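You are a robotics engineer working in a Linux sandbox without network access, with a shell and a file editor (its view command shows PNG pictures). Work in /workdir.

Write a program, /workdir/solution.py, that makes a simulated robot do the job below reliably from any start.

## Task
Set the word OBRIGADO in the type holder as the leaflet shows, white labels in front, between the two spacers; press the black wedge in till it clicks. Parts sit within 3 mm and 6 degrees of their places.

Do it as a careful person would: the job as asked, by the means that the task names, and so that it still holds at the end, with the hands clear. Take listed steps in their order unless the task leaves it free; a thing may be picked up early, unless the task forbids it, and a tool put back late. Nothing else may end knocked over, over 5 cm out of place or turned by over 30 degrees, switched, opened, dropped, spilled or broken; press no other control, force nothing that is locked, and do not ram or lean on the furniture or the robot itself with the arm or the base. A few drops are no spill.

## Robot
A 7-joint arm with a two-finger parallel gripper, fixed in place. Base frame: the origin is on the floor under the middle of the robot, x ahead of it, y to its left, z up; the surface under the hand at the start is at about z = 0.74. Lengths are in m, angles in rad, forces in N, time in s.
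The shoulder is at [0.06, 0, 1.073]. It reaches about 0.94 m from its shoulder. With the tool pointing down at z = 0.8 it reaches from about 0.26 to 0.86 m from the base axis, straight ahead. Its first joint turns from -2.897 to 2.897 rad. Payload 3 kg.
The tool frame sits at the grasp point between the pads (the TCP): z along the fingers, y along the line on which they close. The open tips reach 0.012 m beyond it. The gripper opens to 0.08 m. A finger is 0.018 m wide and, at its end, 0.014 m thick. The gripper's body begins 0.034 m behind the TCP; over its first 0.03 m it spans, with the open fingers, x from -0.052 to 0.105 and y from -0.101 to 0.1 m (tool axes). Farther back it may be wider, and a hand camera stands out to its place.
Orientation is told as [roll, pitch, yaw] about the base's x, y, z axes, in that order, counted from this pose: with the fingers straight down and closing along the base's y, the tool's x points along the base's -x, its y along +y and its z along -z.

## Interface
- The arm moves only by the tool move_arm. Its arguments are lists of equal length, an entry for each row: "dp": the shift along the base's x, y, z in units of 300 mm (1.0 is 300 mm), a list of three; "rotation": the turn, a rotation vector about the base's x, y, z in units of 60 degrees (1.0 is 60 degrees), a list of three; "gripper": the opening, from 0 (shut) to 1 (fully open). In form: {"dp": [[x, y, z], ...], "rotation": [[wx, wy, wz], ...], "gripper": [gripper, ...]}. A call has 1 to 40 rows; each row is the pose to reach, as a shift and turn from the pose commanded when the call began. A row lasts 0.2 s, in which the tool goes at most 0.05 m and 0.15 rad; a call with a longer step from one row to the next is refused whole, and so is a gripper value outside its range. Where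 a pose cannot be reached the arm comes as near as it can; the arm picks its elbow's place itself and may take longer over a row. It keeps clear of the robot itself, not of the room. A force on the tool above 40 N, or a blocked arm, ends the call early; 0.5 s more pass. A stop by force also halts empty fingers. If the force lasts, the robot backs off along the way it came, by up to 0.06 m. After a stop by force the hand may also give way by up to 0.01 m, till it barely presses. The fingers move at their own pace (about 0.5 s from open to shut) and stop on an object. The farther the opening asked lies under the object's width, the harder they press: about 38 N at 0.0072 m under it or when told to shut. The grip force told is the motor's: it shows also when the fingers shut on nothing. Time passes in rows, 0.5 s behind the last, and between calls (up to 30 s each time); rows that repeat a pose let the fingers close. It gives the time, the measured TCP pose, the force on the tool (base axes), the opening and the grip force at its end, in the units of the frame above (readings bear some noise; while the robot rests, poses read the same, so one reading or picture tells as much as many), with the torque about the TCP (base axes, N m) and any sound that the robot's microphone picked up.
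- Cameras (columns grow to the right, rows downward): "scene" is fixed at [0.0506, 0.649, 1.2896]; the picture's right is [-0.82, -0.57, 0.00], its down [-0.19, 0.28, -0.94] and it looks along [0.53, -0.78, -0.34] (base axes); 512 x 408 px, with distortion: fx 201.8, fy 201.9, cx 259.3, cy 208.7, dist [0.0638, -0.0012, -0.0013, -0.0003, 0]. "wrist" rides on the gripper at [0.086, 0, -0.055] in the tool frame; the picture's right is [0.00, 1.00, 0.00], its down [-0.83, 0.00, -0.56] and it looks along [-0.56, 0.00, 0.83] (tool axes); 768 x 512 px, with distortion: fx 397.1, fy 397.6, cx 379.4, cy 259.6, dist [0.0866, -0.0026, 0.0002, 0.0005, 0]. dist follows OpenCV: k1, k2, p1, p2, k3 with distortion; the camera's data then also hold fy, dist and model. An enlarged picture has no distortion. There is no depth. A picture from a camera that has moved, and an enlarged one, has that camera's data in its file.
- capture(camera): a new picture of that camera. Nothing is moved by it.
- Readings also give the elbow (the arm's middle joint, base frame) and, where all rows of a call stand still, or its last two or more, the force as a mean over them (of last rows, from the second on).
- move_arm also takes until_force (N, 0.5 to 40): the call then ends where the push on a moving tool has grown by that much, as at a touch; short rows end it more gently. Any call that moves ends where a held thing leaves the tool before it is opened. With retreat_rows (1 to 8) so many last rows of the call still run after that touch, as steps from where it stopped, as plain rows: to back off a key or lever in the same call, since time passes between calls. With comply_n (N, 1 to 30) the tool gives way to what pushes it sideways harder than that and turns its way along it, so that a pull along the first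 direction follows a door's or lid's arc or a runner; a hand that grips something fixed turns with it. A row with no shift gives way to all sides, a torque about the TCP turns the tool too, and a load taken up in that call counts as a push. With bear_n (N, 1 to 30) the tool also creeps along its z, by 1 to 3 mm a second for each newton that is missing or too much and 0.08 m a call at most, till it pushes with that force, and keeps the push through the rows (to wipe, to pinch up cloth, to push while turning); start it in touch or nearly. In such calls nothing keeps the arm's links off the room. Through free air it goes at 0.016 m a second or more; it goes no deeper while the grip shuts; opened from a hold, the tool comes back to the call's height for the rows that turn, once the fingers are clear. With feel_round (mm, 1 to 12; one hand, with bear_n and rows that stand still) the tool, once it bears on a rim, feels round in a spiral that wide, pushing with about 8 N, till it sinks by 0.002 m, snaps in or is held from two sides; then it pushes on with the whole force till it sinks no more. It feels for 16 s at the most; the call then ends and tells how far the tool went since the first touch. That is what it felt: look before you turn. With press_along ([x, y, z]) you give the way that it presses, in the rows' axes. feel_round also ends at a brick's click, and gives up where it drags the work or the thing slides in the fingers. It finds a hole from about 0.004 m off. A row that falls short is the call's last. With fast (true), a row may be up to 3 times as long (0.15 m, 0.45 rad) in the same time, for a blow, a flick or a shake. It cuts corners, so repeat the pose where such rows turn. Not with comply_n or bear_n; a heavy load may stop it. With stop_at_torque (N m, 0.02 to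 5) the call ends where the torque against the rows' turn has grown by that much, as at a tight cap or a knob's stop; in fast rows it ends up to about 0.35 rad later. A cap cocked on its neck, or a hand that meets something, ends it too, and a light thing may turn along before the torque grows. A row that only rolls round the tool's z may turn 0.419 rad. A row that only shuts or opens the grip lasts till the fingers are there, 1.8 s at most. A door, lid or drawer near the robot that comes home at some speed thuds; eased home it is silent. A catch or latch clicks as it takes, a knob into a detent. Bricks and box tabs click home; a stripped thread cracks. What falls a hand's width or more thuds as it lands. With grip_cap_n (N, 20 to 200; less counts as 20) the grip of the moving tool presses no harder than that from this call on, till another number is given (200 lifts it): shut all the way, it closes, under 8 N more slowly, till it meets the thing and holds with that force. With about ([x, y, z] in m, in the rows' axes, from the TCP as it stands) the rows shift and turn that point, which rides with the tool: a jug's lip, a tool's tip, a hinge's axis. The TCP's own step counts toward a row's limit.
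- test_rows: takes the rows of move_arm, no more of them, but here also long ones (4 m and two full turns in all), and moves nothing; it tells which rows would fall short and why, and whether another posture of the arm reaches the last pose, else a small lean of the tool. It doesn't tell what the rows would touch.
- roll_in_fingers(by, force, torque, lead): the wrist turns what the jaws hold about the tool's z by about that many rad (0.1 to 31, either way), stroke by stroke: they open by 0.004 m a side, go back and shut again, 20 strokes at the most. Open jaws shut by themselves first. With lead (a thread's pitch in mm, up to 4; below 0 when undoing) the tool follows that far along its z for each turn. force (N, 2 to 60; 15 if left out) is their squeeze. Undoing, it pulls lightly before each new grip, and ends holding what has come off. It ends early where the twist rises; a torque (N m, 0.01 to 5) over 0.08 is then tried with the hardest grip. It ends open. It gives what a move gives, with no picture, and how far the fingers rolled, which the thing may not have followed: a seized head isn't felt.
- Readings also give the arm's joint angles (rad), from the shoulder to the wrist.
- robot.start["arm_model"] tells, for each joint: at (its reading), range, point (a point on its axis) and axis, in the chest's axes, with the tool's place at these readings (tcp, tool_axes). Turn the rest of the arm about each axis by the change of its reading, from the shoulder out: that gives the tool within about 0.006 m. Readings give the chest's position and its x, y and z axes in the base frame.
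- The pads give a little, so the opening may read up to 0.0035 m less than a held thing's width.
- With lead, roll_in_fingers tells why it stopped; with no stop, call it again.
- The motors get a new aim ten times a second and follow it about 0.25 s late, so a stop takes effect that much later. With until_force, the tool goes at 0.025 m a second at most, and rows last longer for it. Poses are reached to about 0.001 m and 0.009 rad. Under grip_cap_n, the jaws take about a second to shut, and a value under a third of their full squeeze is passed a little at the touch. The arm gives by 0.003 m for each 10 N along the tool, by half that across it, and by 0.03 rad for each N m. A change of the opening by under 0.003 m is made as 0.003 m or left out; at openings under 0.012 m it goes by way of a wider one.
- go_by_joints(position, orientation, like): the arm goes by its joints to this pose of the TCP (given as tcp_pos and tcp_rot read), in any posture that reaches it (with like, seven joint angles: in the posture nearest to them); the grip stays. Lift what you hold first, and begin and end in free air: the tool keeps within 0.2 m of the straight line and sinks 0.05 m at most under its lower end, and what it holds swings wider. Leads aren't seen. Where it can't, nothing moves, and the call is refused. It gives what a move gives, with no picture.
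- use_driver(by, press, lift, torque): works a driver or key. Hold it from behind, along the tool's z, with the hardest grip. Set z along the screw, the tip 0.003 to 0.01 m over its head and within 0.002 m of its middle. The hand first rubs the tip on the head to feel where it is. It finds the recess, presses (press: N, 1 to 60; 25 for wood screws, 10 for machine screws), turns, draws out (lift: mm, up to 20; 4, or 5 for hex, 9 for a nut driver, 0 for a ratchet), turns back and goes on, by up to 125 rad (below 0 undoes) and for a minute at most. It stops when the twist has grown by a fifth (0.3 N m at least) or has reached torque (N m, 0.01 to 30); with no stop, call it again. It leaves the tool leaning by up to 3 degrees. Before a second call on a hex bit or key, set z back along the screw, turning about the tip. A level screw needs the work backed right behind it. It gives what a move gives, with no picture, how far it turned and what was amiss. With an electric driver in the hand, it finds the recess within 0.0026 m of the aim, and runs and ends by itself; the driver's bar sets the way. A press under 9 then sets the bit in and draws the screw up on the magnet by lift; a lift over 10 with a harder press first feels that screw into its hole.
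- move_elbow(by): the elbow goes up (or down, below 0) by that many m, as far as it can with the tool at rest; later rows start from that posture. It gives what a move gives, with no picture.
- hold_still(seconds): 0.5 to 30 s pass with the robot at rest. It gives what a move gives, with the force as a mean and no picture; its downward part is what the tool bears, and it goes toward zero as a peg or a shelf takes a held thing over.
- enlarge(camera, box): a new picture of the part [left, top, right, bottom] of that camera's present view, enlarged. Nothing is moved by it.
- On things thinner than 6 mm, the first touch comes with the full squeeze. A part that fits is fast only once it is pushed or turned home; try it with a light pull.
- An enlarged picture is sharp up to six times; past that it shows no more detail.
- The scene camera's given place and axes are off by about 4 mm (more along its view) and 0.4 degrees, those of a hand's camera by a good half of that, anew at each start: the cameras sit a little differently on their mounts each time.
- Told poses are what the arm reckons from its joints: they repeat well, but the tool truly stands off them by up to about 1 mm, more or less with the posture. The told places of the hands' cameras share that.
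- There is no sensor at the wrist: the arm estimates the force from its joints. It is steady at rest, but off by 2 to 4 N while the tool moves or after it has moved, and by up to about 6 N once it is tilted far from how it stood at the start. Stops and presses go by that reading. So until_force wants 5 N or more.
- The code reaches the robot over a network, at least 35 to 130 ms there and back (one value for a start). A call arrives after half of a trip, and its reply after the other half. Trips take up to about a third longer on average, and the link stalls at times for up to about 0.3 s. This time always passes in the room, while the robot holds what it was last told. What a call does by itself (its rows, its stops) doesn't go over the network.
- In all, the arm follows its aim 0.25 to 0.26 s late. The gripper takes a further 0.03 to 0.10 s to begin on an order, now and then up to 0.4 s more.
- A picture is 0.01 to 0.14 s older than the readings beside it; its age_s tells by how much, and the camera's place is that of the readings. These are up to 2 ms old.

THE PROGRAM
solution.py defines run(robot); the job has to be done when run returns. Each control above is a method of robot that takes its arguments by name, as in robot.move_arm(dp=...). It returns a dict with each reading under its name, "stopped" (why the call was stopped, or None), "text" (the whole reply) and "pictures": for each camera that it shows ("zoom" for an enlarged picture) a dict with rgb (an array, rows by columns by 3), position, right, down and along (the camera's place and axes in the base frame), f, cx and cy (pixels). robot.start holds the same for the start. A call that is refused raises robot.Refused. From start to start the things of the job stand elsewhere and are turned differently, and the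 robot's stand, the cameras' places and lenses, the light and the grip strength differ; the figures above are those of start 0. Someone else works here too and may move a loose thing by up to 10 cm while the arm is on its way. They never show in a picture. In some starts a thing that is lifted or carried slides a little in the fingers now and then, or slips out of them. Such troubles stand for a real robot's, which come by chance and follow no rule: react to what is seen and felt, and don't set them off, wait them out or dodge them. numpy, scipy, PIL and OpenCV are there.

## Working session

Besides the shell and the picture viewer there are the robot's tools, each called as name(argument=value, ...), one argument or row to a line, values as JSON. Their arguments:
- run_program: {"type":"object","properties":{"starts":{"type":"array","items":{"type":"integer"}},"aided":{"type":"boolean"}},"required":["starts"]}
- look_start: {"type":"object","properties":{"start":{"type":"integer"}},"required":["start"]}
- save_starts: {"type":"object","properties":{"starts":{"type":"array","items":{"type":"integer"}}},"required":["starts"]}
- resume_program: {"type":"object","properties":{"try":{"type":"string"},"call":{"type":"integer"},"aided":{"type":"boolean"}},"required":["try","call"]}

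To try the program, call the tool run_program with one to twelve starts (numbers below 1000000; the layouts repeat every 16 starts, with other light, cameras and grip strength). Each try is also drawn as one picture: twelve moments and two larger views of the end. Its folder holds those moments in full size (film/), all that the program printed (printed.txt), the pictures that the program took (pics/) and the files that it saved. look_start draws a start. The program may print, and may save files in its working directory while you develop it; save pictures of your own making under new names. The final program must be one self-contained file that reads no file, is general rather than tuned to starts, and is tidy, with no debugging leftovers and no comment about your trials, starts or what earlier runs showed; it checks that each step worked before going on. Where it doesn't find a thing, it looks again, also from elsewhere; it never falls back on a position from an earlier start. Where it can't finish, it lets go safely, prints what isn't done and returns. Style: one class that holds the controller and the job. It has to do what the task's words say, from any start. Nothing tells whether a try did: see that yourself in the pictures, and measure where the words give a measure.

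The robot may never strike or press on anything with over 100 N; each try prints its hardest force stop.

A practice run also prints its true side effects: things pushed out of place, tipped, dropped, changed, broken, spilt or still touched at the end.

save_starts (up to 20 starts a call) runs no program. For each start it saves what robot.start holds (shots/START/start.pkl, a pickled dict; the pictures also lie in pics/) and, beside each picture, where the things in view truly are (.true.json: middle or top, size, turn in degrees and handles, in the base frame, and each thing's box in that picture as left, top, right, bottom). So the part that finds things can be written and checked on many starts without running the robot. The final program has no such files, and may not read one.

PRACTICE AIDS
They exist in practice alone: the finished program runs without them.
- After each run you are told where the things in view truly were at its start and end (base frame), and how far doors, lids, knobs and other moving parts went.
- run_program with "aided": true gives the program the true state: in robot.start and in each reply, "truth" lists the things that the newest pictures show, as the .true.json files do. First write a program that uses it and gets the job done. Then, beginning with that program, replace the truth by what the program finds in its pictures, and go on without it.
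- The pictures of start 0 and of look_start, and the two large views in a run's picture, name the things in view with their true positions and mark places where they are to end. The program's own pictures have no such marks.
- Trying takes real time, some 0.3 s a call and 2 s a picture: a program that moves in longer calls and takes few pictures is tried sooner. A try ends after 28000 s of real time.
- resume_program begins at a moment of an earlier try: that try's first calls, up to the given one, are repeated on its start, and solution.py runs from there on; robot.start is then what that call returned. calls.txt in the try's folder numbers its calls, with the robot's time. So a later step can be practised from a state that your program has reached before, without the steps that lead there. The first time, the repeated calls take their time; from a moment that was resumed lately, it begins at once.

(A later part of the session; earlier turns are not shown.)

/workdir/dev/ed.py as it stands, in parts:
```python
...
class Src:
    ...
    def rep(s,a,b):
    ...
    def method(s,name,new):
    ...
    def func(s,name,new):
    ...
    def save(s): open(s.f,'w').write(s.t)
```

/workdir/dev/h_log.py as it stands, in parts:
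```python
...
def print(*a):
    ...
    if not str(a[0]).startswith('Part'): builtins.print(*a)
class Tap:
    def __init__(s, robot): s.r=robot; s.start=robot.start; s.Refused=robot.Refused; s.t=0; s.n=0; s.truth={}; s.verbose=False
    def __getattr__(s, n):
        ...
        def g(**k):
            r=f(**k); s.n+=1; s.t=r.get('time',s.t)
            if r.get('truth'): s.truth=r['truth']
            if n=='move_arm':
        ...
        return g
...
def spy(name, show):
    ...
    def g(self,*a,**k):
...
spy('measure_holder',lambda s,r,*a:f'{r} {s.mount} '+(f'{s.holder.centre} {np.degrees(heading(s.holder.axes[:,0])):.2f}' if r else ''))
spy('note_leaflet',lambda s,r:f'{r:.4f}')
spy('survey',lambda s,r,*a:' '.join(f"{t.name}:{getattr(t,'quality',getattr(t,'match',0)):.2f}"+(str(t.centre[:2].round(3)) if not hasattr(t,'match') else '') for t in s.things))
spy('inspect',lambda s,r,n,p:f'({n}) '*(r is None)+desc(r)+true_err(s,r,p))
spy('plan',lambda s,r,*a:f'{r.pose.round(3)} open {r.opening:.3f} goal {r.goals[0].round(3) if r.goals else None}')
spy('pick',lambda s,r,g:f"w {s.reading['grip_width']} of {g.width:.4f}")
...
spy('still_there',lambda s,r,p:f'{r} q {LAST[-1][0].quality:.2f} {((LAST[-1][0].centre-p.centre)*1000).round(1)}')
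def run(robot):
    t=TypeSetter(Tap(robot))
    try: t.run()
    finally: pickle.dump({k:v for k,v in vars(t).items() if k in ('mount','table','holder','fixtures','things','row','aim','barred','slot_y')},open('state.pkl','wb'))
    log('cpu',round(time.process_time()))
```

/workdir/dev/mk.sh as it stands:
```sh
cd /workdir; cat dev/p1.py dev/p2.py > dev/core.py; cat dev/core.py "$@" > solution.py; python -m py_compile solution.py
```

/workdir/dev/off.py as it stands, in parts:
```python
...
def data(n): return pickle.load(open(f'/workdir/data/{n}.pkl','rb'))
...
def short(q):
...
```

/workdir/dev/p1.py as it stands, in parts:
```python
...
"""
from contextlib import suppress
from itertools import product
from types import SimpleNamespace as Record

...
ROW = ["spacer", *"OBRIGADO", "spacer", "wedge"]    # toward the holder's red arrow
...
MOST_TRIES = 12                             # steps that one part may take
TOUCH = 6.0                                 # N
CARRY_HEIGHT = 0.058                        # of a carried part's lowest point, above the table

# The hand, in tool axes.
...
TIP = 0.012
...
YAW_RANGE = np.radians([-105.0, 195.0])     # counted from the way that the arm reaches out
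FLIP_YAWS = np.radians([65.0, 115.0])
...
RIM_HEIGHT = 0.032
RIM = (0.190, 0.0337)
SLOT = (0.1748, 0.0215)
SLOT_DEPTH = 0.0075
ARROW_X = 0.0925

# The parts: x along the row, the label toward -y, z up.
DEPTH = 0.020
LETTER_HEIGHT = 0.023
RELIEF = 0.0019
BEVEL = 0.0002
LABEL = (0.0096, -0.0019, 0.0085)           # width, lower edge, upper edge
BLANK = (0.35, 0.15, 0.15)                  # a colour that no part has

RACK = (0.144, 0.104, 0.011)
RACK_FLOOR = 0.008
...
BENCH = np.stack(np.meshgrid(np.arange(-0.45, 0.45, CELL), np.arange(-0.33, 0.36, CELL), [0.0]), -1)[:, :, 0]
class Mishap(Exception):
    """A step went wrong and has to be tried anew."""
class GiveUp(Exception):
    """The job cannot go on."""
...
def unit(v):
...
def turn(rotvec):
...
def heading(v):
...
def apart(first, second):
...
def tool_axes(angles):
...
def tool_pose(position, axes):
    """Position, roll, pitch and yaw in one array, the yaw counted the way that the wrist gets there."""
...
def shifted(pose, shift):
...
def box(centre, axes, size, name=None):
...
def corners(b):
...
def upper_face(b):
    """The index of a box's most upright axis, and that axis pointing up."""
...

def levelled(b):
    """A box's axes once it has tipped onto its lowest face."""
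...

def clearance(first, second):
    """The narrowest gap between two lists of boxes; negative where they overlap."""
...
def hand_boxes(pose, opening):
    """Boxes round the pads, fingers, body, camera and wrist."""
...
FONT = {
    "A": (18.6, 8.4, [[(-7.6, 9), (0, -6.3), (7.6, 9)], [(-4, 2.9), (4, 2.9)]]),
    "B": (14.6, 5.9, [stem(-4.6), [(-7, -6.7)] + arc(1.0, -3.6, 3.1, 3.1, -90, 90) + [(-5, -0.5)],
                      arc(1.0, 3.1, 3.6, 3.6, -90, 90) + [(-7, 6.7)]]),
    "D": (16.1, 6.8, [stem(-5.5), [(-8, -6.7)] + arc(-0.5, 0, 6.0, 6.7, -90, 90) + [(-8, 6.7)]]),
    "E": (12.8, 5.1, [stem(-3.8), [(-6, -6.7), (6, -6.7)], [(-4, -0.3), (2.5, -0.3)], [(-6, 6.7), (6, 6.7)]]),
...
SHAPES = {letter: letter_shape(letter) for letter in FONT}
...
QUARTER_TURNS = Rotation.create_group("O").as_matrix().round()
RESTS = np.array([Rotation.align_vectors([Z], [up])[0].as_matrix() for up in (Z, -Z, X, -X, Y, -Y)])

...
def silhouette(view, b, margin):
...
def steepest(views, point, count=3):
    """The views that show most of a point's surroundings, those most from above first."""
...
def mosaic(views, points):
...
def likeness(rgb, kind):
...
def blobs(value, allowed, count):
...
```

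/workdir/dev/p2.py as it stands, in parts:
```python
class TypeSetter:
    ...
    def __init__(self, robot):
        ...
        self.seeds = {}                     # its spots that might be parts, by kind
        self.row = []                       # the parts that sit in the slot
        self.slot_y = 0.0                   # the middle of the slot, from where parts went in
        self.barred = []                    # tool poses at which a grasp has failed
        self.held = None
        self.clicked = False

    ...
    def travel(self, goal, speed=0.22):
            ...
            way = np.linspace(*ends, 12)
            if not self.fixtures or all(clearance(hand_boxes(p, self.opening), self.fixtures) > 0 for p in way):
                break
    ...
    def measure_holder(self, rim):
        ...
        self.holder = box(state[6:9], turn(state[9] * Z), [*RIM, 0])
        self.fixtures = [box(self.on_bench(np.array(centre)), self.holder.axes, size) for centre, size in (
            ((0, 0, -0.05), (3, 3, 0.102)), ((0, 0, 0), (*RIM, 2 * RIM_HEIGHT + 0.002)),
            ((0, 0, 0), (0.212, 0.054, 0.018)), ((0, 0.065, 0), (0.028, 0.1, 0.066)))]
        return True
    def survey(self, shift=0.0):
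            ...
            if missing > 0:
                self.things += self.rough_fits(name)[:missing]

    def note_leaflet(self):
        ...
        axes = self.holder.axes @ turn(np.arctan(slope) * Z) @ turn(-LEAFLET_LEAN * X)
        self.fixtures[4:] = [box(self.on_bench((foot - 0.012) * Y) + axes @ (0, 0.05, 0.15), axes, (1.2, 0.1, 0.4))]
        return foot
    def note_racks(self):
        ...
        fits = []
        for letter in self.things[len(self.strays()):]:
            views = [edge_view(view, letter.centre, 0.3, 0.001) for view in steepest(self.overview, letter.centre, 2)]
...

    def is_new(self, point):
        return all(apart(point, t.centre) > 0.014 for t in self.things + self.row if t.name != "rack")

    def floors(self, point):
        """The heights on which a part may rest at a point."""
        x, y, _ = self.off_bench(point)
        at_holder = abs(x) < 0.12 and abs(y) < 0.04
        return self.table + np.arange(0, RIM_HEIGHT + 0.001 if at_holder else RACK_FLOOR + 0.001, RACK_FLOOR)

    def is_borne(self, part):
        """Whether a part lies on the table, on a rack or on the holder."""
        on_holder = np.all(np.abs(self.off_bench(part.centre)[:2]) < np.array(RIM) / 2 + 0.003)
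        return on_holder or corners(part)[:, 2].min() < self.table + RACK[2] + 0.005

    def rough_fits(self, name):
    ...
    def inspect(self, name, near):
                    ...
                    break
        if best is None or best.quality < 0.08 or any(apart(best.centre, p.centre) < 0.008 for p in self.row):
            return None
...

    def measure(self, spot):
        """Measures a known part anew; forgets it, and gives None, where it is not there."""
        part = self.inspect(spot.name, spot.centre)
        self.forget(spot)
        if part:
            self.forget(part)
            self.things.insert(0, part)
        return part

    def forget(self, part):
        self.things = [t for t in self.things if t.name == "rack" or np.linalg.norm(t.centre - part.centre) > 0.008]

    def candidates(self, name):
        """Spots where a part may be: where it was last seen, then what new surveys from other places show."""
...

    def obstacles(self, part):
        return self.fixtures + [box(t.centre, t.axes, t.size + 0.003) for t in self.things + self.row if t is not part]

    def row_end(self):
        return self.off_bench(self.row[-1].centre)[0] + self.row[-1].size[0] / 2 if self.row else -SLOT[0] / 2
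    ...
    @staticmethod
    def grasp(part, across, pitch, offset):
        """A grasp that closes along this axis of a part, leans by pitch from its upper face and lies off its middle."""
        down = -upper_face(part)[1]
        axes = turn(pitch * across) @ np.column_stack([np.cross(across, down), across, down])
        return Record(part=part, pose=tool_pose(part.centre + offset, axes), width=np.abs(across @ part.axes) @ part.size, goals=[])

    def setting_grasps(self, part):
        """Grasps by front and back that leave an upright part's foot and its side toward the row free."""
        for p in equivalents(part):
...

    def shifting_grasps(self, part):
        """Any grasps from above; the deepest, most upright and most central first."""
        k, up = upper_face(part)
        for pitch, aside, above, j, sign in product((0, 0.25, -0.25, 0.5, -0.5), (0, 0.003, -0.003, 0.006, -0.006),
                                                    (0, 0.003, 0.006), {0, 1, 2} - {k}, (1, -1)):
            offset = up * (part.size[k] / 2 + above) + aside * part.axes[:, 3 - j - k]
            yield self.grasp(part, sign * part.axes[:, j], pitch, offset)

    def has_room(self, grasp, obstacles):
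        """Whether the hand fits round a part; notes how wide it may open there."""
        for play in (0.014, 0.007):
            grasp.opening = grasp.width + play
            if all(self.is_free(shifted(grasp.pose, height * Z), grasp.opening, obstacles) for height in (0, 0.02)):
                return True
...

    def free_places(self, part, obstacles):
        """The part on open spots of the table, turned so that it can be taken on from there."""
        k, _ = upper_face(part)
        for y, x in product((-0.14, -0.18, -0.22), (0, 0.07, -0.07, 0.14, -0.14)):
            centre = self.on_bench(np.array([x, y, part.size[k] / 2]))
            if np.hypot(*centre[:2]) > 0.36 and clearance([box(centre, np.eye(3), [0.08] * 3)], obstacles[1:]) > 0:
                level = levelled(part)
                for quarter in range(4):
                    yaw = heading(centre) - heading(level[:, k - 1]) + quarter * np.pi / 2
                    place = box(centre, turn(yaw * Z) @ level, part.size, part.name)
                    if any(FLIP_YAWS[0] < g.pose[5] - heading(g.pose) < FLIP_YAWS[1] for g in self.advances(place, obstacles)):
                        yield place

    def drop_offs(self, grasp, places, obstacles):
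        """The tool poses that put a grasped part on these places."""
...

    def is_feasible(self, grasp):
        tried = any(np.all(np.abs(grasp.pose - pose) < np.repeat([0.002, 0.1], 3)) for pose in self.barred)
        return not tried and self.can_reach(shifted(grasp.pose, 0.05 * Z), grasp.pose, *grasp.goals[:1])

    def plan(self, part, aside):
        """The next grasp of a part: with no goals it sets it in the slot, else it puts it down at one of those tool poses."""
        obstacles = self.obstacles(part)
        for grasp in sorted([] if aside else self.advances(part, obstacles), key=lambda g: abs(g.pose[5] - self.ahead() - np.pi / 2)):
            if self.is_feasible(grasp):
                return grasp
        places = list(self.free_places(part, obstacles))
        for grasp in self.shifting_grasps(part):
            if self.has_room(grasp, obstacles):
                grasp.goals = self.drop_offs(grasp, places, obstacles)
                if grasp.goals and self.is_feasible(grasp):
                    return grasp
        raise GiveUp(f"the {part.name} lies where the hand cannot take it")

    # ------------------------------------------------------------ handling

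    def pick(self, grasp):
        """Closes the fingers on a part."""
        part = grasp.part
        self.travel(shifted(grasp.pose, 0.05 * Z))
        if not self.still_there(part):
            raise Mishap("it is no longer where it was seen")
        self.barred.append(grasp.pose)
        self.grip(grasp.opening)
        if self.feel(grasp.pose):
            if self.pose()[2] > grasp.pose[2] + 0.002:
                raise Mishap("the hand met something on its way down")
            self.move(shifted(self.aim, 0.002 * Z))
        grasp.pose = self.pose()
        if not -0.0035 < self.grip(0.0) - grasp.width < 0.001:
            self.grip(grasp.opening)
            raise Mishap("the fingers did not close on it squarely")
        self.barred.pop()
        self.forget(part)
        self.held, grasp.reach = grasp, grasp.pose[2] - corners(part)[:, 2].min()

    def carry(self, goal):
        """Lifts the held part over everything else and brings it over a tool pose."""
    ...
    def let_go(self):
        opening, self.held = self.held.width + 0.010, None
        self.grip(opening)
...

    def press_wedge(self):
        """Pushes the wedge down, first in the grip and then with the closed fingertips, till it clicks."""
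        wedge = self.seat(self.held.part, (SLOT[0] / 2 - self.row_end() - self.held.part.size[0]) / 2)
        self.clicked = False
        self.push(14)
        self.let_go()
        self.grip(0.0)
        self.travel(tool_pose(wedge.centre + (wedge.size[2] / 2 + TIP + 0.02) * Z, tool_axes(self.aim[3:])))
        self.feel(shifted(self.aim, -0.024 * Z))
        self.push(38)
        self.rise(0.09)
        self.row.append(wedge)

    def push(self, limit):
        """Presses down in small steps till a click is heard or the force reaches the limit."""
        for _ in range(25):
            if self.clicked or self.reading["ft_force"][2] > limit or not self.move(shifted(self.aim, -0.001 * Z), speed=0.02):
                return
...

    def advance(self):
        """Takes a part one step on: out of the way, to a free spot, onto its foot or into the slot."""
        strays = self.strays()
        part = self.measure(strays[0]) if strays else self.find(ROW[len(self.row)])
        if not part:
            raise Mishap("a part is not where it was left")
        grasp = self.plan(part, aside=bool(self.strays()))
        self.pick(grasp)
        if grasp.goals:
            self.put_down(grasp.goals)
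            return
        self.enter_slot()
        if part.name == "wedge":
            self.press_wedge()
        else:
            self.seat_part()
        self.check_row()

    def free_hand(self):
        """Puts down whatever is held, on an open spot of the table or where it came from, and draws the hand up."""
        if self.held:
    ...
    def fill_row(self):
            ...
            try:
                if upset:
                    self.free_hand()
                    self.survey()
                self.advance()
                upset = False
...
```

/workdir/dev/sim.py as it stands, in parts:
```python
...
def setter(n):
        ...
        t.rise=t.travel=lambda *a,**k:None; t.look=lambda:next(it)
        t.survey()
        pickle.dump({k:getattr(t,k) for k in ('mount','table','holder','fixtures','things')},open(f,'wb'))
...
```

```bash
cd /workdir && cat > /tmp/e1.py <<'EOF'
exec(open('dev/ed.py').read())
s=Src('dev/p1.py')
s.rep("from contextlib import suppress\nfrom itertools import product\n","from collections import Counter\nfrom contextlib import suppress\nfrom itertools import islice, product\n")
s.rep("TOUCH = 6.0                                 # N\n","TOUCH = 6.0                                 # N\nMARGIN = 0.0015                             # between the hand and other things\n")
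s.rep("ARROW_X = 0.0925\n","""ARROW_X = 0.0925
FIXTURES = (((0, 0, -0.05), (3, 3, 0.1)),                   # middle and size of: the table
            ((0, 0, 0), (*RIM, 2 * RIM_HEIGHT)),            # the holder's body
            ((0, 0, 0), (0.212, 0.054, 0.016)),             # its base
            ((0, 0.03, 0.017), (0.011, 0.03, 0.011)),       # its handle's shaft
            ((0, 0.073, 0.017), (0.024, 0.065, 0.024)))     # its handle
""")
s.func('levelled','''
def aligned(axes, direction, goal):
    """Axes after the least turn that brings one direction onto another."""
    return Rotation.align_vectors([goal], [direction])[0].as_matrix() @ axes


def levelled(b):
    """A box's axes once it has tipped onto its lowest face."""
    return aligned(b.axes, upper_face(b)[1], Z)
''')
s.rep("np.array([Rotation.align_vectors([Z], [up])[0].as_matrix() for up in (Z, -Z, X, -X, Y, -Y)])","np.array([aligned(np.eye(3), up, Z) for up in (Z, -Z, X, -X, Y, -Y)])")
s.rep('''RACK = (0.144''','''# Ways to take a part from above, the surest first: how far the jaws are turned from its faces, how far
# the hand leans, how far the fingertips are off its middle and below its top, and the play round it.
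GRASP_WAYS = sorted(product((0, 0.3, -0.3, 0.6, -0.6), (0, 0.25, -0.25, 0.5, -0.5), (0, 0.003, -0.003, 0.006, -0.006, 0.009, -0.009),
                            (0.012, 0.009, 0.006, 0.004), (0.014, 0.007, 0.004)),
                    key=lambda way: (np.subtract(way, (0, 0, 0, 0.012, 0.014)) ** 2) @ (16, 4, 4e4, 5e4, 2e4))

RACK = (0.144''')
s.save()

s=Src('dev/p2.py')
s.rep('''        self.row = []                       # the parts that sit''','''        self.last_seen = {}                 # where parts were before they went missing
        self.decoys = []                    # spots where a close look did not find the part
        self.row = []                       # the parts that sit''')
s.rep('''            self.held = None
            raise Mishap("it slipped''','''            self.last_seen[self.held.part.name], self.held = self.aim[:3], None
            raise Mishap("it slipped''')
s.method('is_free','''
    def is_free(self, pose, opening, boxes, margin=MARGIN):
        in_range = YAW_RANGE[0] <= pose[5] - heading(pose) <= YAW_RANGE[1]
        return in_range and clearance(hand_boxes(pose, opening), boxes) > margin
''')
s.rep("all(clearance(hand_boxes(p, self.opening), self.fixtures) > 0 for p in way)","all(clearance(hand_boxes(p, self.opening), self.fixtures) > MARGIN for p in way)")
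s.rep('''for centre, size in (
            ((0, 0, -0.05), (3, 3, 0.102)), ((0, 0, 0), (*RIM, 2 * RIM_HEIGHT + 0.002)),
            ((0, 0, 0), (0.212, 0.054, 0.018)), ((0, 0.065, 0), (0.028, 0.1, 0.066)))]''','''for centre, size in FIXTURES]''')
s.method('survey','''
    def survey(self, shift):
        """Looks over the whole bench and notes the leaflet, the racks, the upright letters and what may be other parts."""
        self.rise(0.08)
        self.opening = 0.08
        self.overview = []
        for x, y in ((-0.2, -0.09), (0, -0.09), (0.2, -0.09), (0.2, 0.14), (0, 0.14), (-0.2, 0.14)):
            self.travel(self.viewpoint(self.on_bench(np.array([x + shift, y - abs(shift) / 2, 0])), 0.31, self.ahead() + 3 * shift, 0.3))
            self.overview.append(self.look())
        for view, part in product(self.overview, self.row):
            cv2.fillConvexPoly(view.rgb, silhouette(view, part, 0.002), BLANK)
        self.note_seeds(self.note_leaflet())
        self.things = [t for t in self.things if t.name != "rack" and not hasattr(t, "match")]
        glyphs = [read_glyph(view, seed, self.table + RACK_FLOOR + LETTER_HEIGHT)
                  for seed in self.seeds["letter"] for view in steepest(self.overview, seed)]
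        for letter in sorted(glyphs, key=lambda g: -g.match):
            if letter.match > 0.79 and self.is_new(letter.centre) and not self.misled(letter):
                self.things.append(letter)
        self.note_racks()

    def note_seeds(self, foot):
        """Notes the spots before the leaflet's foot, and those up on the holder, that have the colour of a part."""
        self.seeds = {"letter": [], "spacer": [], "wedge": []}
        on_holder = np.all(np.abs(BENCH[..., :2]) < np.array(RIM) / 2 + 0.015, axis=-1)
        for height, region, count in ((RIM_HEIGHT + 0.014, on_holder, 2), (0.022, BENCH[..., 1] < foot - 0.012, 40)):
            points = self.on_bench(BENCH + height * Z)
            rgb, seen = mosaic(self.overview, points)
            for kind, seeds in self.seeds.items():
                seeds.extend(points[blobs(likeness(rgb, kind), seen & region, count)])
''')
s.rep("self.fixtures[4:] =","self.fixtures[len(FIXTURES):] =")
s.rep("for letter in self.things[len(self.strays()):]:","for letter in [t for t in self.things if t.name in FONT]:")
s.method('floors','''
    def floors(self, point):
        """The heights on which a part may rest at a point."""
        x, y, _ = self.off_bench(point)
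        highest = RACK_FLOOR if abs(x) > 0.12 or abs(y) > 0.04 else RIM_HEIGHT + 0.016 * (x < self.row_end() + 0.02)
        return self.table + np.arange(0, highest + 0.001, RACK_FLOOR)
''')
s.method('rough_fits','''
    def misled(self, spot):
        """How often a part was sought at this spot in vain."""
        return sum(decoy.name == spot.name and apart(decoy.centre, spot.centre) < 0.01 for decoy in self.decoys)

    def remoteness(self, name, point):
        """How far a point lies outside the area in which a part is to be expected."""
        if name in self.last_seen:
            return max(0, apart(point, self.last_seen[name]) - 0.12)
        return max(0, abs(self.off_bench(point)[0]) - 0.28)

    def rough_fits(self, name):
        """The places in the last survey that this part fits, apart from known things; best first."""
        seeds = [seed for seed in self.seeds.get(name, self.seeds["letter"]) if self.is_new(seed)]
        fits = [fit_part([edge_view(view, seed, 0.08, 0.0005) for view in steepest(self.overview, seed)],
                         SHAPES[name], seed, self.floors(seed))[0]
                for seed in sorted(seeds, key=lambda seed: self.remoteness(name, seed))[:8]]
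        return sorted(filter(self.is_borne, fits), key=lambda fit: self.remoteness(name, fit.centre) + 0.05 * self.misled(fit) - fit.quality)
''')
s.method('measure','''
    def measure(self, spot):
        """Measures a part where it is thought to be; forgets it, and gives None, where it is not there."""
        part = self.inspect(spot.name, spot.centre)
        self.forget(spot)
        if part:
            self.forget(part)
            self.things.insert(0, part)
        else:
            self.decoys.append(spot)
        return part
''')
s.method('candidates','''
    def missing(self):
        """The names of the parts that are neither set nor known to lie anywhere."""
        return list(Counter(ROW) - Counter(t.name for t in self.things + self.row))
''')
s.method('find','''
    def take_stock(self):
        """Surveys the bench, from other places too, till every part is accounted for."""
        for shift in (0.0, 0.07, -0.07, 0.03):
            self.survey(shift)
            for name in self.missing():
                for spot in self.rough_fits(name)[:4]:
                    if name in self.missing() and self.is_new(spot.centre):
                        self.measure(spot)
            if not self.missing():
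                return
        raise GiveUp(f"no loose {self.missing()[0]} was found")
''')
s.method('obstacles','''
    def obstacles(self, part):
        return self.fixtures + [t for t in self.things + self.row if t is not part]
''')
s.method('grasp','''
    def grasp(part, across, pitch, offset):
        """A grasp that closes along this axis of a part, leans by pitch from its upper face and lies off its middle."""
        down = -upper_face(part)[1]
        axes = turn(pitch * across) @ np.column_stack([np.cross(across, down), across, down])
        width = np.abs(across @ part.axes) @ part.size
        return Record(part=part, pose=tool_pose(part.centre + offset, axes), width=width, span=width, plays=(0.014, 0.007), goals=[])
''')
s.method('shifting_grasps','''
    def shifting_grasps(self, part):
        """Any grasps from above with level jaws, which square the part as they close; the surest first."""
        sides = [sign * axis for j, axis in enumerate(part.axes.T) if j != upper_face(part)[0] for sign in (1, -1)]
        for (skew, pitch, aside, overlap, play), side in product(GRASP_WAYS, sides):
            across = turn(skew * Z) @ unit(side * (1, 1, 0))
            squared = box(part.centre, aligned(part.axes, side, across), part.size, part.name)
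            k, up = upper_face(squared)
            tips = up * (part.size[k] / 2 - overlap) + aside * np.cross(across, up)
            grasp = self.grasp(squared, across, pitch, tips + TIP * turn(pitch * across) @ up)
            grasp.seen, grasp.span, grasp.plays = part, np.abs(across @ part.axes) @ part.size, (play,)
            yield grasp
''')
s.rep("Record(part=part, pose=tool_pose(part.centre + offset, axes), width=width, span=width, plays=(0.014, 0.007), goals=[])",
      "Record(part=part, seen=part, pose=tool_pose(part.centre + offset, axes),\n                      width=width, span=width, plays=(0.014, 0.007), goals=[])")
s.method('has_room','''
    def has_room(self, grasp, obstacles, margin=MARGIN):
        """Whether the hand fits round a part, in a pose that has not failed before; notes how wide it may open there."""
        if any(np.all(np.abs(grasp.pose - pose) < np.repeat([0.004, 0.2], 3)) for pose in self.barred):
            return False
        for play in grasp.plays:
            grasp.opening = grasp.span + play
            if all(self.is_free(shifted(grasp.pose, height * Z), grasp.opening, obstacles, margin) for height in (0, 0.02)):
                return True
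        return False
''')
s.method('free_places','''
    def free_places(self, part, obstacles):
        """The part on open spots of the table, in each quarter turn."""
        k, level = upper_face(part)[0], levelled(part)
        for y, x, quarter in product((-0.14, -0.18, -0.22), (0, 0.07, -0.07, 0.14, -0.14), range(4)):
            centre = self.on_bench(np.array([x, y, part.size[k] / 2]))
            if np.hypot(*centre[:2]) > 0.36 and clearance([box(centre, np.eye(3), [0.08] * 3)], obstacles[1:]) > 0:
                yaw = heading(centre) - heading(level[:, k - 1]) + quarter * np.pi / 2
                yield box(centre, turn(yaw * Z) @ level, part.size, part.name)

    def is_handy(self, place, obstacles):
        """Whether a part that lies so can be taken on without being turned again."""
        return any(FLIP_YAWS[0] < g.pose[5] - heading(g.pose) < FLIP_YAWS[1] for g in self.advances(place, obstacles))
''')
s.method('is_feasible','''
    def is_feasible(self, grasp):
        return self.can_reach(shifted(grasp.pose, 0.05 * Z), grasp.pose, *grasp.goals[:1])
''')
s.method('plan','''
    def plan(self, part, aside):
        """The next grasp of a part: with no goals it sets it in the slot, else it puts it down at one of those tool poses."""
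        obstacles = self.obstacles(part)
        for grasp in sorted([] if aside else self.advances(part, obstacles), key=lambda g: abs(g.pose[5] - self.ahead() - np.pi / 2)):
            if self.is_feasible(grasp):
                return grasp
        places = list(self.free_places(part, obstacles))
        handy = [place for place in places if self.is_handy(place, obstacles)]
        for margin in (MARGIN, -0.0005):
            grasps = islice((g for g in self.shifting_grasps(part) if self.has_room(g, obstacles, margin)), 24)
            for choice, grasp in product((handy, places), grasps):
                grasp.goals = self.drop_offs(grasp, choice, obstacles)
                if grasp.goals and self.is_feasible(grasp):
                    return grasp
        if self.barred:
            self.barred.clear()
            return self.plan(part, aside)
        raise GiveUp(f"the {part.name} lies where the hand cannot take it")
''')
s.method('pick','''
    def pick(self, grasp):
        """Closes the fingers on a part."""
        self.barred.append(grasp.pose)
        self.travel(shifted(grasp.pose, 0.05 * Z))
        if not self.still_there(grasp.seen):
            raise Mishap("it is no longer where it was seen")
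        self.grip(grasp.opening)
        if self.feel(grasp.pose):
            if self.pose()[2] > grasp.pose[2] + 0.002:
                raise Mishap("the hand met something on its way down")
            self.move(shifted(self.aim, 0.001 * Z))
        grasp.pose = self.pose()
        if not grasp.width - 0.0035 < self.grip(0.0) < grasp.span + 0.001:
            self.grip(grasp.opening)
            raise Mishap("the fingers did not close on it squarely")
        self.barred.clear()
        self.forget(grasp.part)
        self.held, self.clicked = grasp, False
        grasp.reach = grasp.pose[2] - corners(grasp.seen)[:, 2].min()
''')
s.rep("opening, self.held = self.held.width + 0.010, None","opening, self.held = self.held.span + 0.010, None")
s.method('press_wedge','''
    def press_wedge(self):
        """Pushes the wedge down, first in the grip and then with the closed fingertips, till it clicks."""
        wedge = self.seat(self.held.part, (SLOT[0] / 2 - self.row_end() - self.held.part.size[0]) / 2)
        self.push(14)
        self.let_go()
        self.row.append(wedge)
        if self.clicked:
            return
        self.grip(0.0)
        self.travel(tool_pose(wedge.centre + (wedge.size[2] / 2 + TIP + 0.02) * Z, tool_axes(self.aim[3:])))
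        self.feel(shifted(self.aim, -0.024 * Z))
        self.push(36)
        if not self.clicked:
            self.command([shifted(self.aim, -0.005 * Z)] * 2)
        self.rise(0.09)
''')
s.method('advance','''
    def advance(self):
        """Takes a part one step on: out of the way, to a free spot, onto its foot or into the slot."""
        spot = next(iter(self.strays()), None) or next(t for t in self.things if t.name == ROW[len(self.row)])
        part = self.measure(spot)
        if not part:
            self.last_seen[spot.name] = spot.centre
            raise Mishap(f"the {spot.name} is not where it was")
        grasp = self.plan(part, aside=bool(self.strays()))
        self.pick(grasp)
        if grasp.goals:
            self.put_down(grasp.goals)
            return
        self.enter_slot()
        if part.name == "wedge":
            self.press_wedge()
        else:
            self.seat_part()
        self.check_row()
''')
s.rep('''                if upset:
                    self.free_hand()
                    self.survey()
''','''                if upset or self.missing():
                    self.free_hand()
                    self.take_stock()
''')
s.save()
EOF
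cp dev/p1.py dev/p1_ok2.py; cp dev/p2.py dev/p2_ok2.py; python /tmp/e1.py && sh dev/mk.sh
python - <<'EOF'
import pickle,glob,sys
sys.path.insert(0,'/workdir/dev')
exec(open('/workdir/dev/sim.py').read())
d=data(0); print(d.keys()); print(d['truth'][:2] if 'truth' in d else '')
print(GRASP_WAYS[:12], len(GRASP_WAYS))
EOF
```

```text
dict_keys(['pics', 'mount', 'centre', 'yaw', 'things'])

[(0, 0, 0, 0.012, 0.014), (0, 0.25, 0, 0.012, 0.014), (0, -0.25, 0, 0.012, 0.014), (0, 0, 0.003, 0.012, 0.014), (0, 0, -0.003, 0.012, 0.014), (0, 0, 0, 0.009, 0.014), (0, 0.25, 0.003, 0.012, 0.014), (0, 0.25, -0.003, 0.012, 0.014), (0, -0.25, 0.003, 0.012, 0.014), (0, -0.25, -0.003, 0.012, 0.014), (0, 0.25, 0, 0.009, 0.014), (0, -0.25, 0, 0.009, 0.014)] 2100
```

```bash
cd /workdir && cat > /tmp/e2.py <<'EOF'
exec(open('dev/ed.py').read())
s=Src('dev/p1.py')
s.rep("from itertools import islice","from copy import deepcopy\nfrom itertools import islice")
s.save()
s=Src('dev/p2.py')
s.rep('''        for view, part in product(self.overview, self.row):
            cv2.fillConvexPoly(view.rgb, silhouette(view, part, 0.002), BLANK)
        self.note_seeds''','''        self.note_seeds''')
s.method('note_seeds','''
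    def note_seeds(self, foot):
        """Notes the spots before the leaflet's foot that have the colour of a part, with the row left out."""
        views, points = deepcopy(self.overview), self.on_bench(BENCH + 0.022 * Z)
        for view, part in product(views, self.row):
            cv2.fillConvexPoly(view.rgb, silhouette(view, part, 0.002), BLANK)
        rgb, seen = mosaic(views, points)
        self.seeds = {kind: points[blobs(likeness(rgb, kind), seen & (BENCH[..., 1] < foot - 0.012), count)]
                      for kind, count in (("letter", 40), ("spacer", 12), ("wedge", 12))}
''')
s.method('is_new','''
    def is_new(self, point):
        """Whether a point lies beside or above all known parts."""
        return all(apart(point, t.centre) > 0.014 or point[2] > t.centre[2] + 0.015 for t in self.things + self.row if t.name != "rack")
''')
s.method('floors','''
    def is_over_holder(self, point):
        return np.all(np.abs(self.off_bench(point)[:2]) < np.array(RIM) / 2)

    def floors(self, point):
        """The heights on which a part may rest at a point: table and rack, slot and rim, or the top of the row."""
        if not self.is_over_holder(point):
            return self.table + np.array([0, RACK_FLOOR])
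        over_row = self.row and self.off_bench(point)[0] < self.row_end()
        return self.table + RIM_HEIGHT + np.array([0.011, LETTER_HEIGHT - SLOT_DEPTH] if over_row else [-SLOT_DEPTH, 0])
''')
s.method('is_borne','''
    def is_borne(self, part):
        """Whether a part lies on the table, on a rack or on the holder."""
        return self.is_over_holder(part.centre) or corners(part)[:, 2].min() < self.table + RACK[2] + 0.005
''')
s.method('rough_fits','''
    def rough_fits(self, name):
        """The places in the last survey that this part fits, apart from known things; best first."""
        seeds = sorted(filter(self.is_new, self.seeds.get(name, self.seeds["letter"])), key=lambda seed: self.remoteness(name, seed))[:8]
        if name in self.last_seen:
            along_slot = self.on_bench(np.outer(np.linspace(-0.085, 0.085, 11), X) + (RIM_HEIGHT + 0.01) * Z)
            seeds += [seed for seed in (self.last_seen[name], *along_slot) if not self.remoteness(name, seed)]
        fits = [fit_part([edge_view(view, seed, 0.08, 0.0005) for view in steepest(self.overview, seed)],
                         SHAPES[name], seed, self.floors(seed))[0] for seed in seeds]
        return sorted((fit for fit in fits if self.is_new(fit.centre) and self.is_borne(fit)),
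                      key=lambda fit: self.remoteness(name, fit.centre) + 0.05 * self.misled(fit) - fit.quality)
''')
s.rep("any(apart(best.centre, p.centre) < 0.008 for p in self.row)","any(np.linalg.norm(best.centre - p.centre) < 0.008 for p in self.row)")
s.rep('''            self.last_seen[self.held.part.name], self.held = self.aim[:3], None
''','''            self.last_seen[self.held.part.name], self.held = np.r_[self.aim[:2], self.table + 0.02], None
''')
s.rep('''        if not self.still_there(grasp.seen):
            raise''','''        self.forget(grasp.seen)
        self.last_seen[grasp.seen.name] = grasp.seen.centre
        if not self.still_there(grasp.seen):
            raise''')
s.rep('''            self.grip(grasp.opening)
            raise Mishap("the fingers''','''            self.grip(grasp.opening)
            self.decoys.append(grasp.seen)
            raise Mishap("the fingers''')
s.rep("        self.forget(grasp.part)\n","")
s.save()

s=Src('dev/h_log.py')
s.rep("if r.get('truth'): s.truth=r['truth']","if r.get('truth'): s.truth=r['truth']; TRUTHS[s.n]=r['truth']")
s.rep("class Tap:","TRUTHS={}; STATES={}; KEYS=('mount','table','holder','fixtures','things','row','aim','barred','slot_y','last_seen','decoys')\nclass Tap:")
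s.rep("    finally: pickle.dump({k:v for k,v in vars(t).items() if k in ('mount','table','holder','fixtures','things','row','aim','barred','slot_y')},open('state.pkl','wb'))",
      "    finally: snap(t,'end'); pickle.dump((STATES,TRUTHS),open('state.pkl','wb'))")
s.rep("def run(robot):","""def snap(s,tag): STATES[s.robot.n,tag]=deepcopy({k:getattr(s,k) for k in KEYS})
def recent(s):
    T={}
    for n in list(TRUTHS)[-8:]: T.update({q['name']:q for q in TRUTHS[n]})
    return list(T.values())
def rough(s,r,name):
    snap(s,'rough '+name); T=[q for q in recent(s) if q['name'].split()[1].lower()==name.lower() and s.is_new(np.array(q['centre']))]
    out=f'{name} '+' '.join(f"{f.quality:.2f}"+'*'*any(apart(f.centre,np.array(q['centre']))<0.008 for q in T) for f in r[:6])
    return out+' | '+' '.join(f"{s.off_bench(np.array(q['centre'])).round(3)} t{q['tilt']}" for q in T)
spy('rough_fits',rough)
def run(robot):""")
s.rep("spy('note_leaflet',lambda s,r:f'{r:.4f}')\n","")
s.rep("""+(str(t.centre[:2].round(3)) if not hasattr(t,'match') else '') for t in s.things))""",""" for t in s.things if t.name=='rack')+' '+''.join(t.name for t in s.things if hasattr(t,'match'))+f' missing {s.missing()}')""")
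s.rep("open {r.opening:.3f} goal {r.goals[0].round(3) if r.goals else None}')","play {r.opening-r.span:.3f} span+{r.span-r.width:.3f} goal {r.goals[0].round(3) if r.goals else None}'+(snap(s,'plan') or ''))")
s.save()
EOF
python /tmp/e2.py && sh dev/mk.sh dev/h_log.py dev/h_drop.py && rm -f data/state*.pkl && sed -i 's/^        t.fixtures=.*/        t.fixtures=[box(t.on_bench(np.array(c)),t.holder.axes,s) for c,s in FIXTURES]/; s/^        t.survey()/        t.survey(0)\n        for name in t.missing(): t.things+=t.rough_fits(name)[:1]/' dev/sim.py && cat > /tmp/t.py <<'EOF'
exec(open('/workdir/dev/sim.py').read())
import time
for n in range(16):
    t=setter(n); t.aim=np.r_[0.5,0,0.9,0,0,0]; a=time.time(); print(n,' '.join(play(t)),round(time.time()-a,1))
EOF
python /tmp/t.py
```

```text
Traceback (most recent call last):
  File "/tmp/t.py", line 4, in <module>
    t=setter(n); t.aim=np.r_[0.5,0,0.9,0,0,0]; a=time.time(); print(n,' '.join(play(t)),round(time.time()-a,1))
                                                                               ~~~~^^^
  File "<string>", line 30, in play
StopIteration
```

```bash
cd /workdir && cat > /tmp/t.py <<'EOF'
exec(open('/workdir/dev/sim.py').read())
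t=setter(0); print([(p.name,p.centre.round(3)) for p in t.things]); print(t.missing())
print(open('/workdir/dev/sim.py').read()[300:1200])
EOF
python /tmp/t.py
```

```text
[('P', array([0.697, 0.013, 0.76 ])), ('O', array([ 0.764, -0.021,  0.76 ])), ('G', array([0.69 , 0.344, 0.76 ])), ('B', array([0.747, 0.343, 0.76 ])), ('A', array([0.748, 0.391, 0.76 ])), ('D', array([0.743, 0.293, 0.76 ])), ('L', array([0.753, 0.026, 0.76 ])), ('O', array([ 0.774, -0.069,  0.76 ])), ('R', array([ 0.71 , -0.035,  0.76 ])), ('I', array([0.687, 0.295, 0.76 ])), ('U', array([ 0.721, -0.082,  0.76 ])), ('E', array([0.694, 0.393, 0.76 ])), ('rack', array([0.718, 0.343, 0.746])), ('rack', array([ 0.737, -0.028,  0.746])), ('spacer', array([0.626, 0.341, 0.751])), ('wedge', array([0.73 , 0.15 , 0.748]))]
['spacer']
'mount']; t.table=d['centre'][2]-RIM_HEIGHT
        t.holder=box(d['centre'],turn(d['yaw']*Z),[*RIM,0])
        t.fixtures=[box(t.on_bench(np.array(c)),t.holder.axes,s) for c,s in FIXTURES]
        it=iter([mount_view(view_of(p),t.mount) for p in d['pics'] if p['tag']=='survey'])
        t.rise=t.travel=lambda *a,**k:None; t.look=lambda:next(it)
        t.survey(0)
        for name in t.missing(): t.things+=t.rough_fits(name)[:1]
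        pickle.dump({k:getattr(t,k) for k in ('mount','table','holder','fixtures','things')},open(f,'wb'))
    vars(t).update(pickle.load(open(f,'rb')))
    return t
def step(t,part,log):
    g=t.plan(part,False); t.forget(part)
    if g.goals:
        goal=g.goals[0]; R=tool_axes(goal[3:])@tool_axes(g.pose[3:]).T
        q=box(goal[:3]+R@(part.centre-g.pose[:3]),R@part.axes,part.size,part.name); q.axes=levelled(q); q.centre[2]=t.table+q.size[upper_face(q)[0]]/2
```

```bash
cd /workdir && rm -f data/state*.pkl && sed -i 's/^        for name in t.missing(): t.things/        for name in t.missing()+["spacer"]: t.things/' dev/sim.py && cat > /tmp/t.py <<'EOF'
exec(open('/workdir/dev/sim.py').read())
import time
for n in range(16):
    t=setter(n); t.aim=np.r_[0.5,0,0.9,0,0,0]; a=time.time()
    T=data(n)['things']; T=list(T.values()) if isinstance(T,dict) else T
    bad=[p.name for p in t.things if p.name!='rack' and not any(short(q)==p.name and apart(np.array(q['centre']),p.centre)<0.005 for q in T)]
    print(n,' '.join(play(t)),round(time.time()-a,1),bad)
EOF
python /tmp/t.py
```

```text
0 s O~0/0 O B R I~0/0 I G A D O~0/0 O s w~0/0 w~50/0 w 0.5 []
1 s O B R I G A D O s w~0/0 w~50/-0 w 0.1 []
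2 s O~0/0 O B R I G A D O s~0/0 s~50/0 s w~-14/-0 w~50/-0 w 3.4 ['wedge']
3 s O B R I G A D O~0/0 O s w~0/0 w~50/0 w 0.3 []
4 s~0/0 s~50/0 s O B R I G A D O s w~0/0 w~50/0 w 0.2 []
5 s O B R I G A D O~0/0 O s w~0/0 w~50/0 w 0.3 []
6 s O B R I G A D~0/0 D O~0/0 O s w~0/0 w~50/-0 w 0.3 []
7 s O~0/0 O B~0/0 B R I G A D~0/0 D O~0/0 O s w~0/0 w~50/-0 w 0.6 []
8 s O~0/0 O B R I~0/0 I G A D~0/0 D O s w~0/0 w~50/-0 w 0.5 []
9 s O B R I G A D~0/0 D O s w~0/0 w~50/-0 w 0.2 []
10 s O~0/0 O B~0/0 B R I~0/0 I G A~0/0 A D O~0/0 O s w~0/0 w~50/0 w 0.7 []
11 s O B~0/0 B R I G A~0/0 A D O s w~0/0 w~50/0 w 0.3 []
12 s O B R I~0/0 I G A D O s w~0/0 w~50/0 w 0.2 []
13 s O~0/0 O B R I~0/0 I G A D O s w~0/0 w~50/-0 w 2.9 ['wedge']
14 s~0/0 s O~0/0 O B~0/0 B R I G A D~0/0 D O s w~0/0 w~50/-0 w 0.6 []
15 s O B R I~0/0 I G A~0/0 A D O s w~0/0 w~50/0 w 0.3 []
```

run_program(
  starts=[1,5,6,9],
  aided=true,
)

```text
start 1: the program ran to its end; ended at 1123 s after 659 calls; force stops 1, the hardest at 40 N; side effects: none; picture: runs/026_start1/film.png
truly, at the start (base frame, m): type spacer middle [0.48, 0.227, 0.749], turned -60.0 degrees; letter o type middle [0.742, -0.067, 0.76], turned -82.0 degrees; letter b type middle [0.74, 0.211, 0.76], turned -79.0 degrees; letter r type middle [0.686, -0.075, 0.76], turned -82.0 degrees; letter i type middle [0.694, 0.152, 0.76], turned -79.0 degrees; letter g type middle [0.685, 0.201, 0.76], turned -79.0 degrees; letter a type middle [0.731, 0.259, 0.76], turned -79.0 degrees; letter d type middle [0.749, 0.163, 0.76], turned -79.0 degrees; letter o type middle [0.749, -0.116, 0.76], turned -82.0 degrees; type spacer middle [0.546, 0.238, 0.749], turned -103.0 degrees; type wedge middle [0.516, 0.067, 0.748], turned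 160.0 degrees
truly, at the end (base frame, m): type spacer middle [0.593, 0.18, 0.774], turned -90.0 degrees; letter o type middle [0.593, 0.054, 0.776], turned -90.0 degrees; letter b type middle [0.593, 0.148, 0.776], turned -90.0 degrees; letter r type middle [0.593, 0.133, 0.776], turned -90.0 degrees; letter i type middle [0.593, 0.12, 0.776], turned -90.0 degrees; letter g type middle [0.593, 0.106, 0.776], turned -90.0 degrees; letter a type middle [0.593, 0.088, 0.776], turned -90.0 degrees; letter d type middle [0.593, 0.071, 0.776], turned -90.0 degrees; letter o type middle [0.593, 0.164, 0.776], turned 90.0 degrees; type spacer middle [0.593, 0.037, 0.774], turned -90.0 degrees; type wedge middle [0.593, 0.021, 0.78], turned -91.0 degrees; letter p type middle [0.679, -0.027, 0.76], turned -83.0 degrees; letter e type middle [0.675, 0.249, 0.76], turned -80.0 degrees; light type rack middle [0.71, 0.205, 0.745], turned -80.0 degrees; letter l type middle [0.734, -0.019, 0.76], turned -82.0 degrees; dark type rack middle [0.713, -0.071, 0.745], turned -82.0 degrees
The word is set and the wedge is in.

start 5: the program ran to its end; ended at 1015 s after 616 calls; force stops 0; side effects: none; picture: runs/026_start5/film.png
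truly, at the start (base frame, m): type spacer middle [0.473, 0.235, 0.749], turned -89.0 degrees; letter o type middle [0.752, -0.117, 0.76], turned -70.0 degrees; letter b type middle [0.747, 0.184, 0.76], turned -82.0 degrees; letter r type middle [0.699, -0.136, 0.76], turned -70.0 degrees; letter i type middle [0.699, 0.128, 0.76], turned -82.0 degrees; letter g type middle [0.692, 0.176, 0.76], turned -82.0 degrees; letter a type middle [0.74, 0.233, 0.76], turned -82.0 degrees; letter d type middle [0.754, 0.136, 0.76], turned -82.0 degrees; letter o type middle [0.769, -0.163, 0.76], turned -70.0 degrees; type spacer middle [0.498, 0.118, 0.749], turned 98.0 degrees; type wedge middle [0.611, -0.171, 0.748], turned 140.0 degrees; letter p type middle [0.682, -0.09, 0.76], turned -70.0 degrees; letter l type middle [0.735, -0.071, 0.76], turned -70.0 degrees; dark type rack middle [0.726, -0.126, 0.745], turned -70.0 degrees; letter e type middle [0.685, 0.225, 0.76], turned -82.0 degrees; letter u type middle [0.716, -0.182, 0.76], turned -70.0 degrees
truly, at the end (base frame, m): type spacer middle [0.593, -0.012, 0.774], turned -90.0 degrees; letter o type middle [0.593, 0.114, 0.776], turned -90.0 degrees; letter b type middle [0.593, 0.098, 0.776], turned -90.0 degrees; letter r type middle [0.593, 0.083, 0.776], turned -90.0 degrees; letter i type middle [0.593, 0.07, 0.776], turned -90.0 degrees; letter g type middle [0.593, 0.056, 0.776], turned -90.0 degrees; letter a type middle [0.593, 0.038, 0.776], turned -90.0 degrees; letter d type middle [0.593, 0.021, 0.776], turned -90.0 degrees; letter o type middle [0.593, 0.004, 0.776], turned 90.0 degrees; type spacer middle [0.593, 0.13, 0.774], turned 90.0 degrees; type wedge middle [0.593, -0.029,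 0.78], turned -90.0 degrees; letter p type middle [0.682, -0.09, 0.76], turned -70.0 degrees; letter l type middle [0.734, -0.071, 0.76], turned -70.0 degrees; letter e type middle [0.685, 0.225, 0.76], turned -81.0 degrees; light type rack middle [0.719, 0.18, 0.745], turned -83.0 degrees; dark type rack middle [0.724, -0.127, 0.745], turned -70.0 degrees
The word is set and the wedge is in.

start 6: the program ran to its end; ended at 1485 s after 867 calls; force stops 0; side effects: none; picture: runs/026_start6/film.png
truly, at the start (base frame, m): type spacer middle [0.435, 0.177, 0.749], turned -62.0 degrees; letter o type middle [0.711, -0.027, 0.76], turned -111.0 degrees; letter b type middle [0.761, 0.228, 0.76], turned -77.0 degrees; letter r type middle [0.658, -0.006, 0.76], turned -111.0 degrees; letter i type middle [0.717, 0.167, 0.76], turned -77.0 degrees; letter g type middle [0.706, 0.215, 0.76], turned -77.0 degrees; letter a type middle [0.749, 0.276, 0.76], turned -77.0 degrees; letter d type middle [0.772, 0.18, 0.76], turned -77.0 degrees; letter o type middle [0.693, -0.072, 0.76], turned -111.0 degrees; type spacer middle [0.524, 0.218, 0.749], turned -108.0 degrees; type wedge middle [0.487, 0.143, 0.748], turned -163.0 degrees; letter u type middle [0.641, -0.052, 0.76], turned -111.0 degrees
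truly, at the end (base frame, m): type spacer middle [0.593, 0.18, 0.774], turned -90.0 degrees; letter o type middle [0.593, 0.164, 0.776], turned -90.0 degrees; letter b type middle [0.593, 0.148, 0.776], turned -90.0 degrees; letter r type middle [0.593, 0.133, 0.776], turned -90.0 degrees; letter i type middle [0.593, 0.12, 0.776], turned 90.0 degrees; letter g type middle [0.593, 0.106, 0.776], turned -90.0 degrees; letter a type middle [0.593, 0.088, 0.776], turned -90.0 degrees; letter d type middle [0.593, 0.071, 0.776], turned -90.0 degrees; letter o type middle [0.593, 0.054, 0.776], turned -90.0 degrees; type spacer middle [0.593, 0.038, 0.774], turned -90.0 degrees; type wedge middle [0.593, 0.021, 0.78], turned -90.0 degrees; letter p type middle [0.677, 0.039, 0.76], turned -111.0 degrees; letter u type middle [0.641, -0.052, 0.76], turned -111.0 degrees; letter l type middle [0.729, 0.019, 0.76], turned -111.0 degrees; dark type rack middle [0.686, -0.017, 0.745], turned -111.0 degrees; letter e type middle [0.695, 0.263, 0.76], turned -77.0 degrees
The word is set and the wedge is in.

start 9: the program ran to its end; ended at 1007 s after 601 calls; force stops 0; side effects: none; picture: runs/026_start9/film.png
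truly, at the start (base frame, m): type spacer middle [0.542, 0.204, 0.749], turned -84.0 degrees; letter o type middle [0.742, -0.095, 0.76], turned -77.0 degrees; letter b type middle [0.78, 0.261, 0.76], turned -76.0 degrees; letter r type middle [0.688, -0.108, 0.76], turned -77.0 degrees; letter i type middle [0.737, 0.199, 0.76], turned -76.0 degrees; letter g type middle [0.725, 0.247, 0.76], turned -76.0 degrees; letter a type middle [0.768, 0.308, 0.76], turned -76.0 degrees; letter d type middle [0.792, 0.213, 0.76], turned -76.0 degrees; letter o type middle [0.753, -0.143, 0.76], turned -77.0 degrees; type spacer middle [0.571, 0.306, 0.749], turned 143.0 degrees; type wedge middle [0.502, 0.161, 0.748], turned 134.0 degrees; letter p type middle [0.676, -0.06, 0.76], turned -77.0 degrees; letter e type middle [0.713, 0.295, 0.76], turned -76.0 degrees; letter l type middle [0.731, -0.047, 0.76], turned -77.0 degrees; light type rack middle [0.752, 0.254, 0.745], turned -76.0 degrees; dark type rack middle [0.715, -0.102, 0.745], turned -77.0 degrees
truly, at the end (base frame, m): type spacer middle [0.542, 0.204, 0.749], turned -84.0 degrees; letter o type middle [0.503, 0.029, 0.752], turned -176.0 degrees; letter b type middle [0.643, 0.148, 0.776], turned -90.0 degrees; letter r type middle [0.643, 0.133, 0.776], turned -90.0 degrees; letter g type middle [0.643, 0.106, 0.776], turned -90.0 degrees; letter a type middle [0.643, 0.088, 0.776], turned -90.0 degrees; letter d type middle [0.643, 0.071, 0.776], turned -90.0 degrees; letter o type middle [0.643, 0.164, 0.776], turned 90.0 degrees; type spacer middle [0.643, 0.18, 0.774], turned 90.0 degrees; type wedge middle [0.502, 0.161, 0.748], turned 134.0 degrees; letter p type middle [0.674, -0.061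, 0.76], turned -76.0 degrees; letter l type middle [0.728, -0.049, 0.76], turned -71.0 degrees; dark type rack middle [0.713, -0.102, 0.745], turned -76.0 degrees; letter u type middle [0.698, -0.156, 0.76], turned -76.0 degrees; letter e type middle [0.713, 0.294, 0.76], turned -76.0 degrees; light type rack middle [0.752, 0.254, 0.745], turned -76.0 degrees
Not done: too much went wrong. Still to set: O, spacer, wedge.
```

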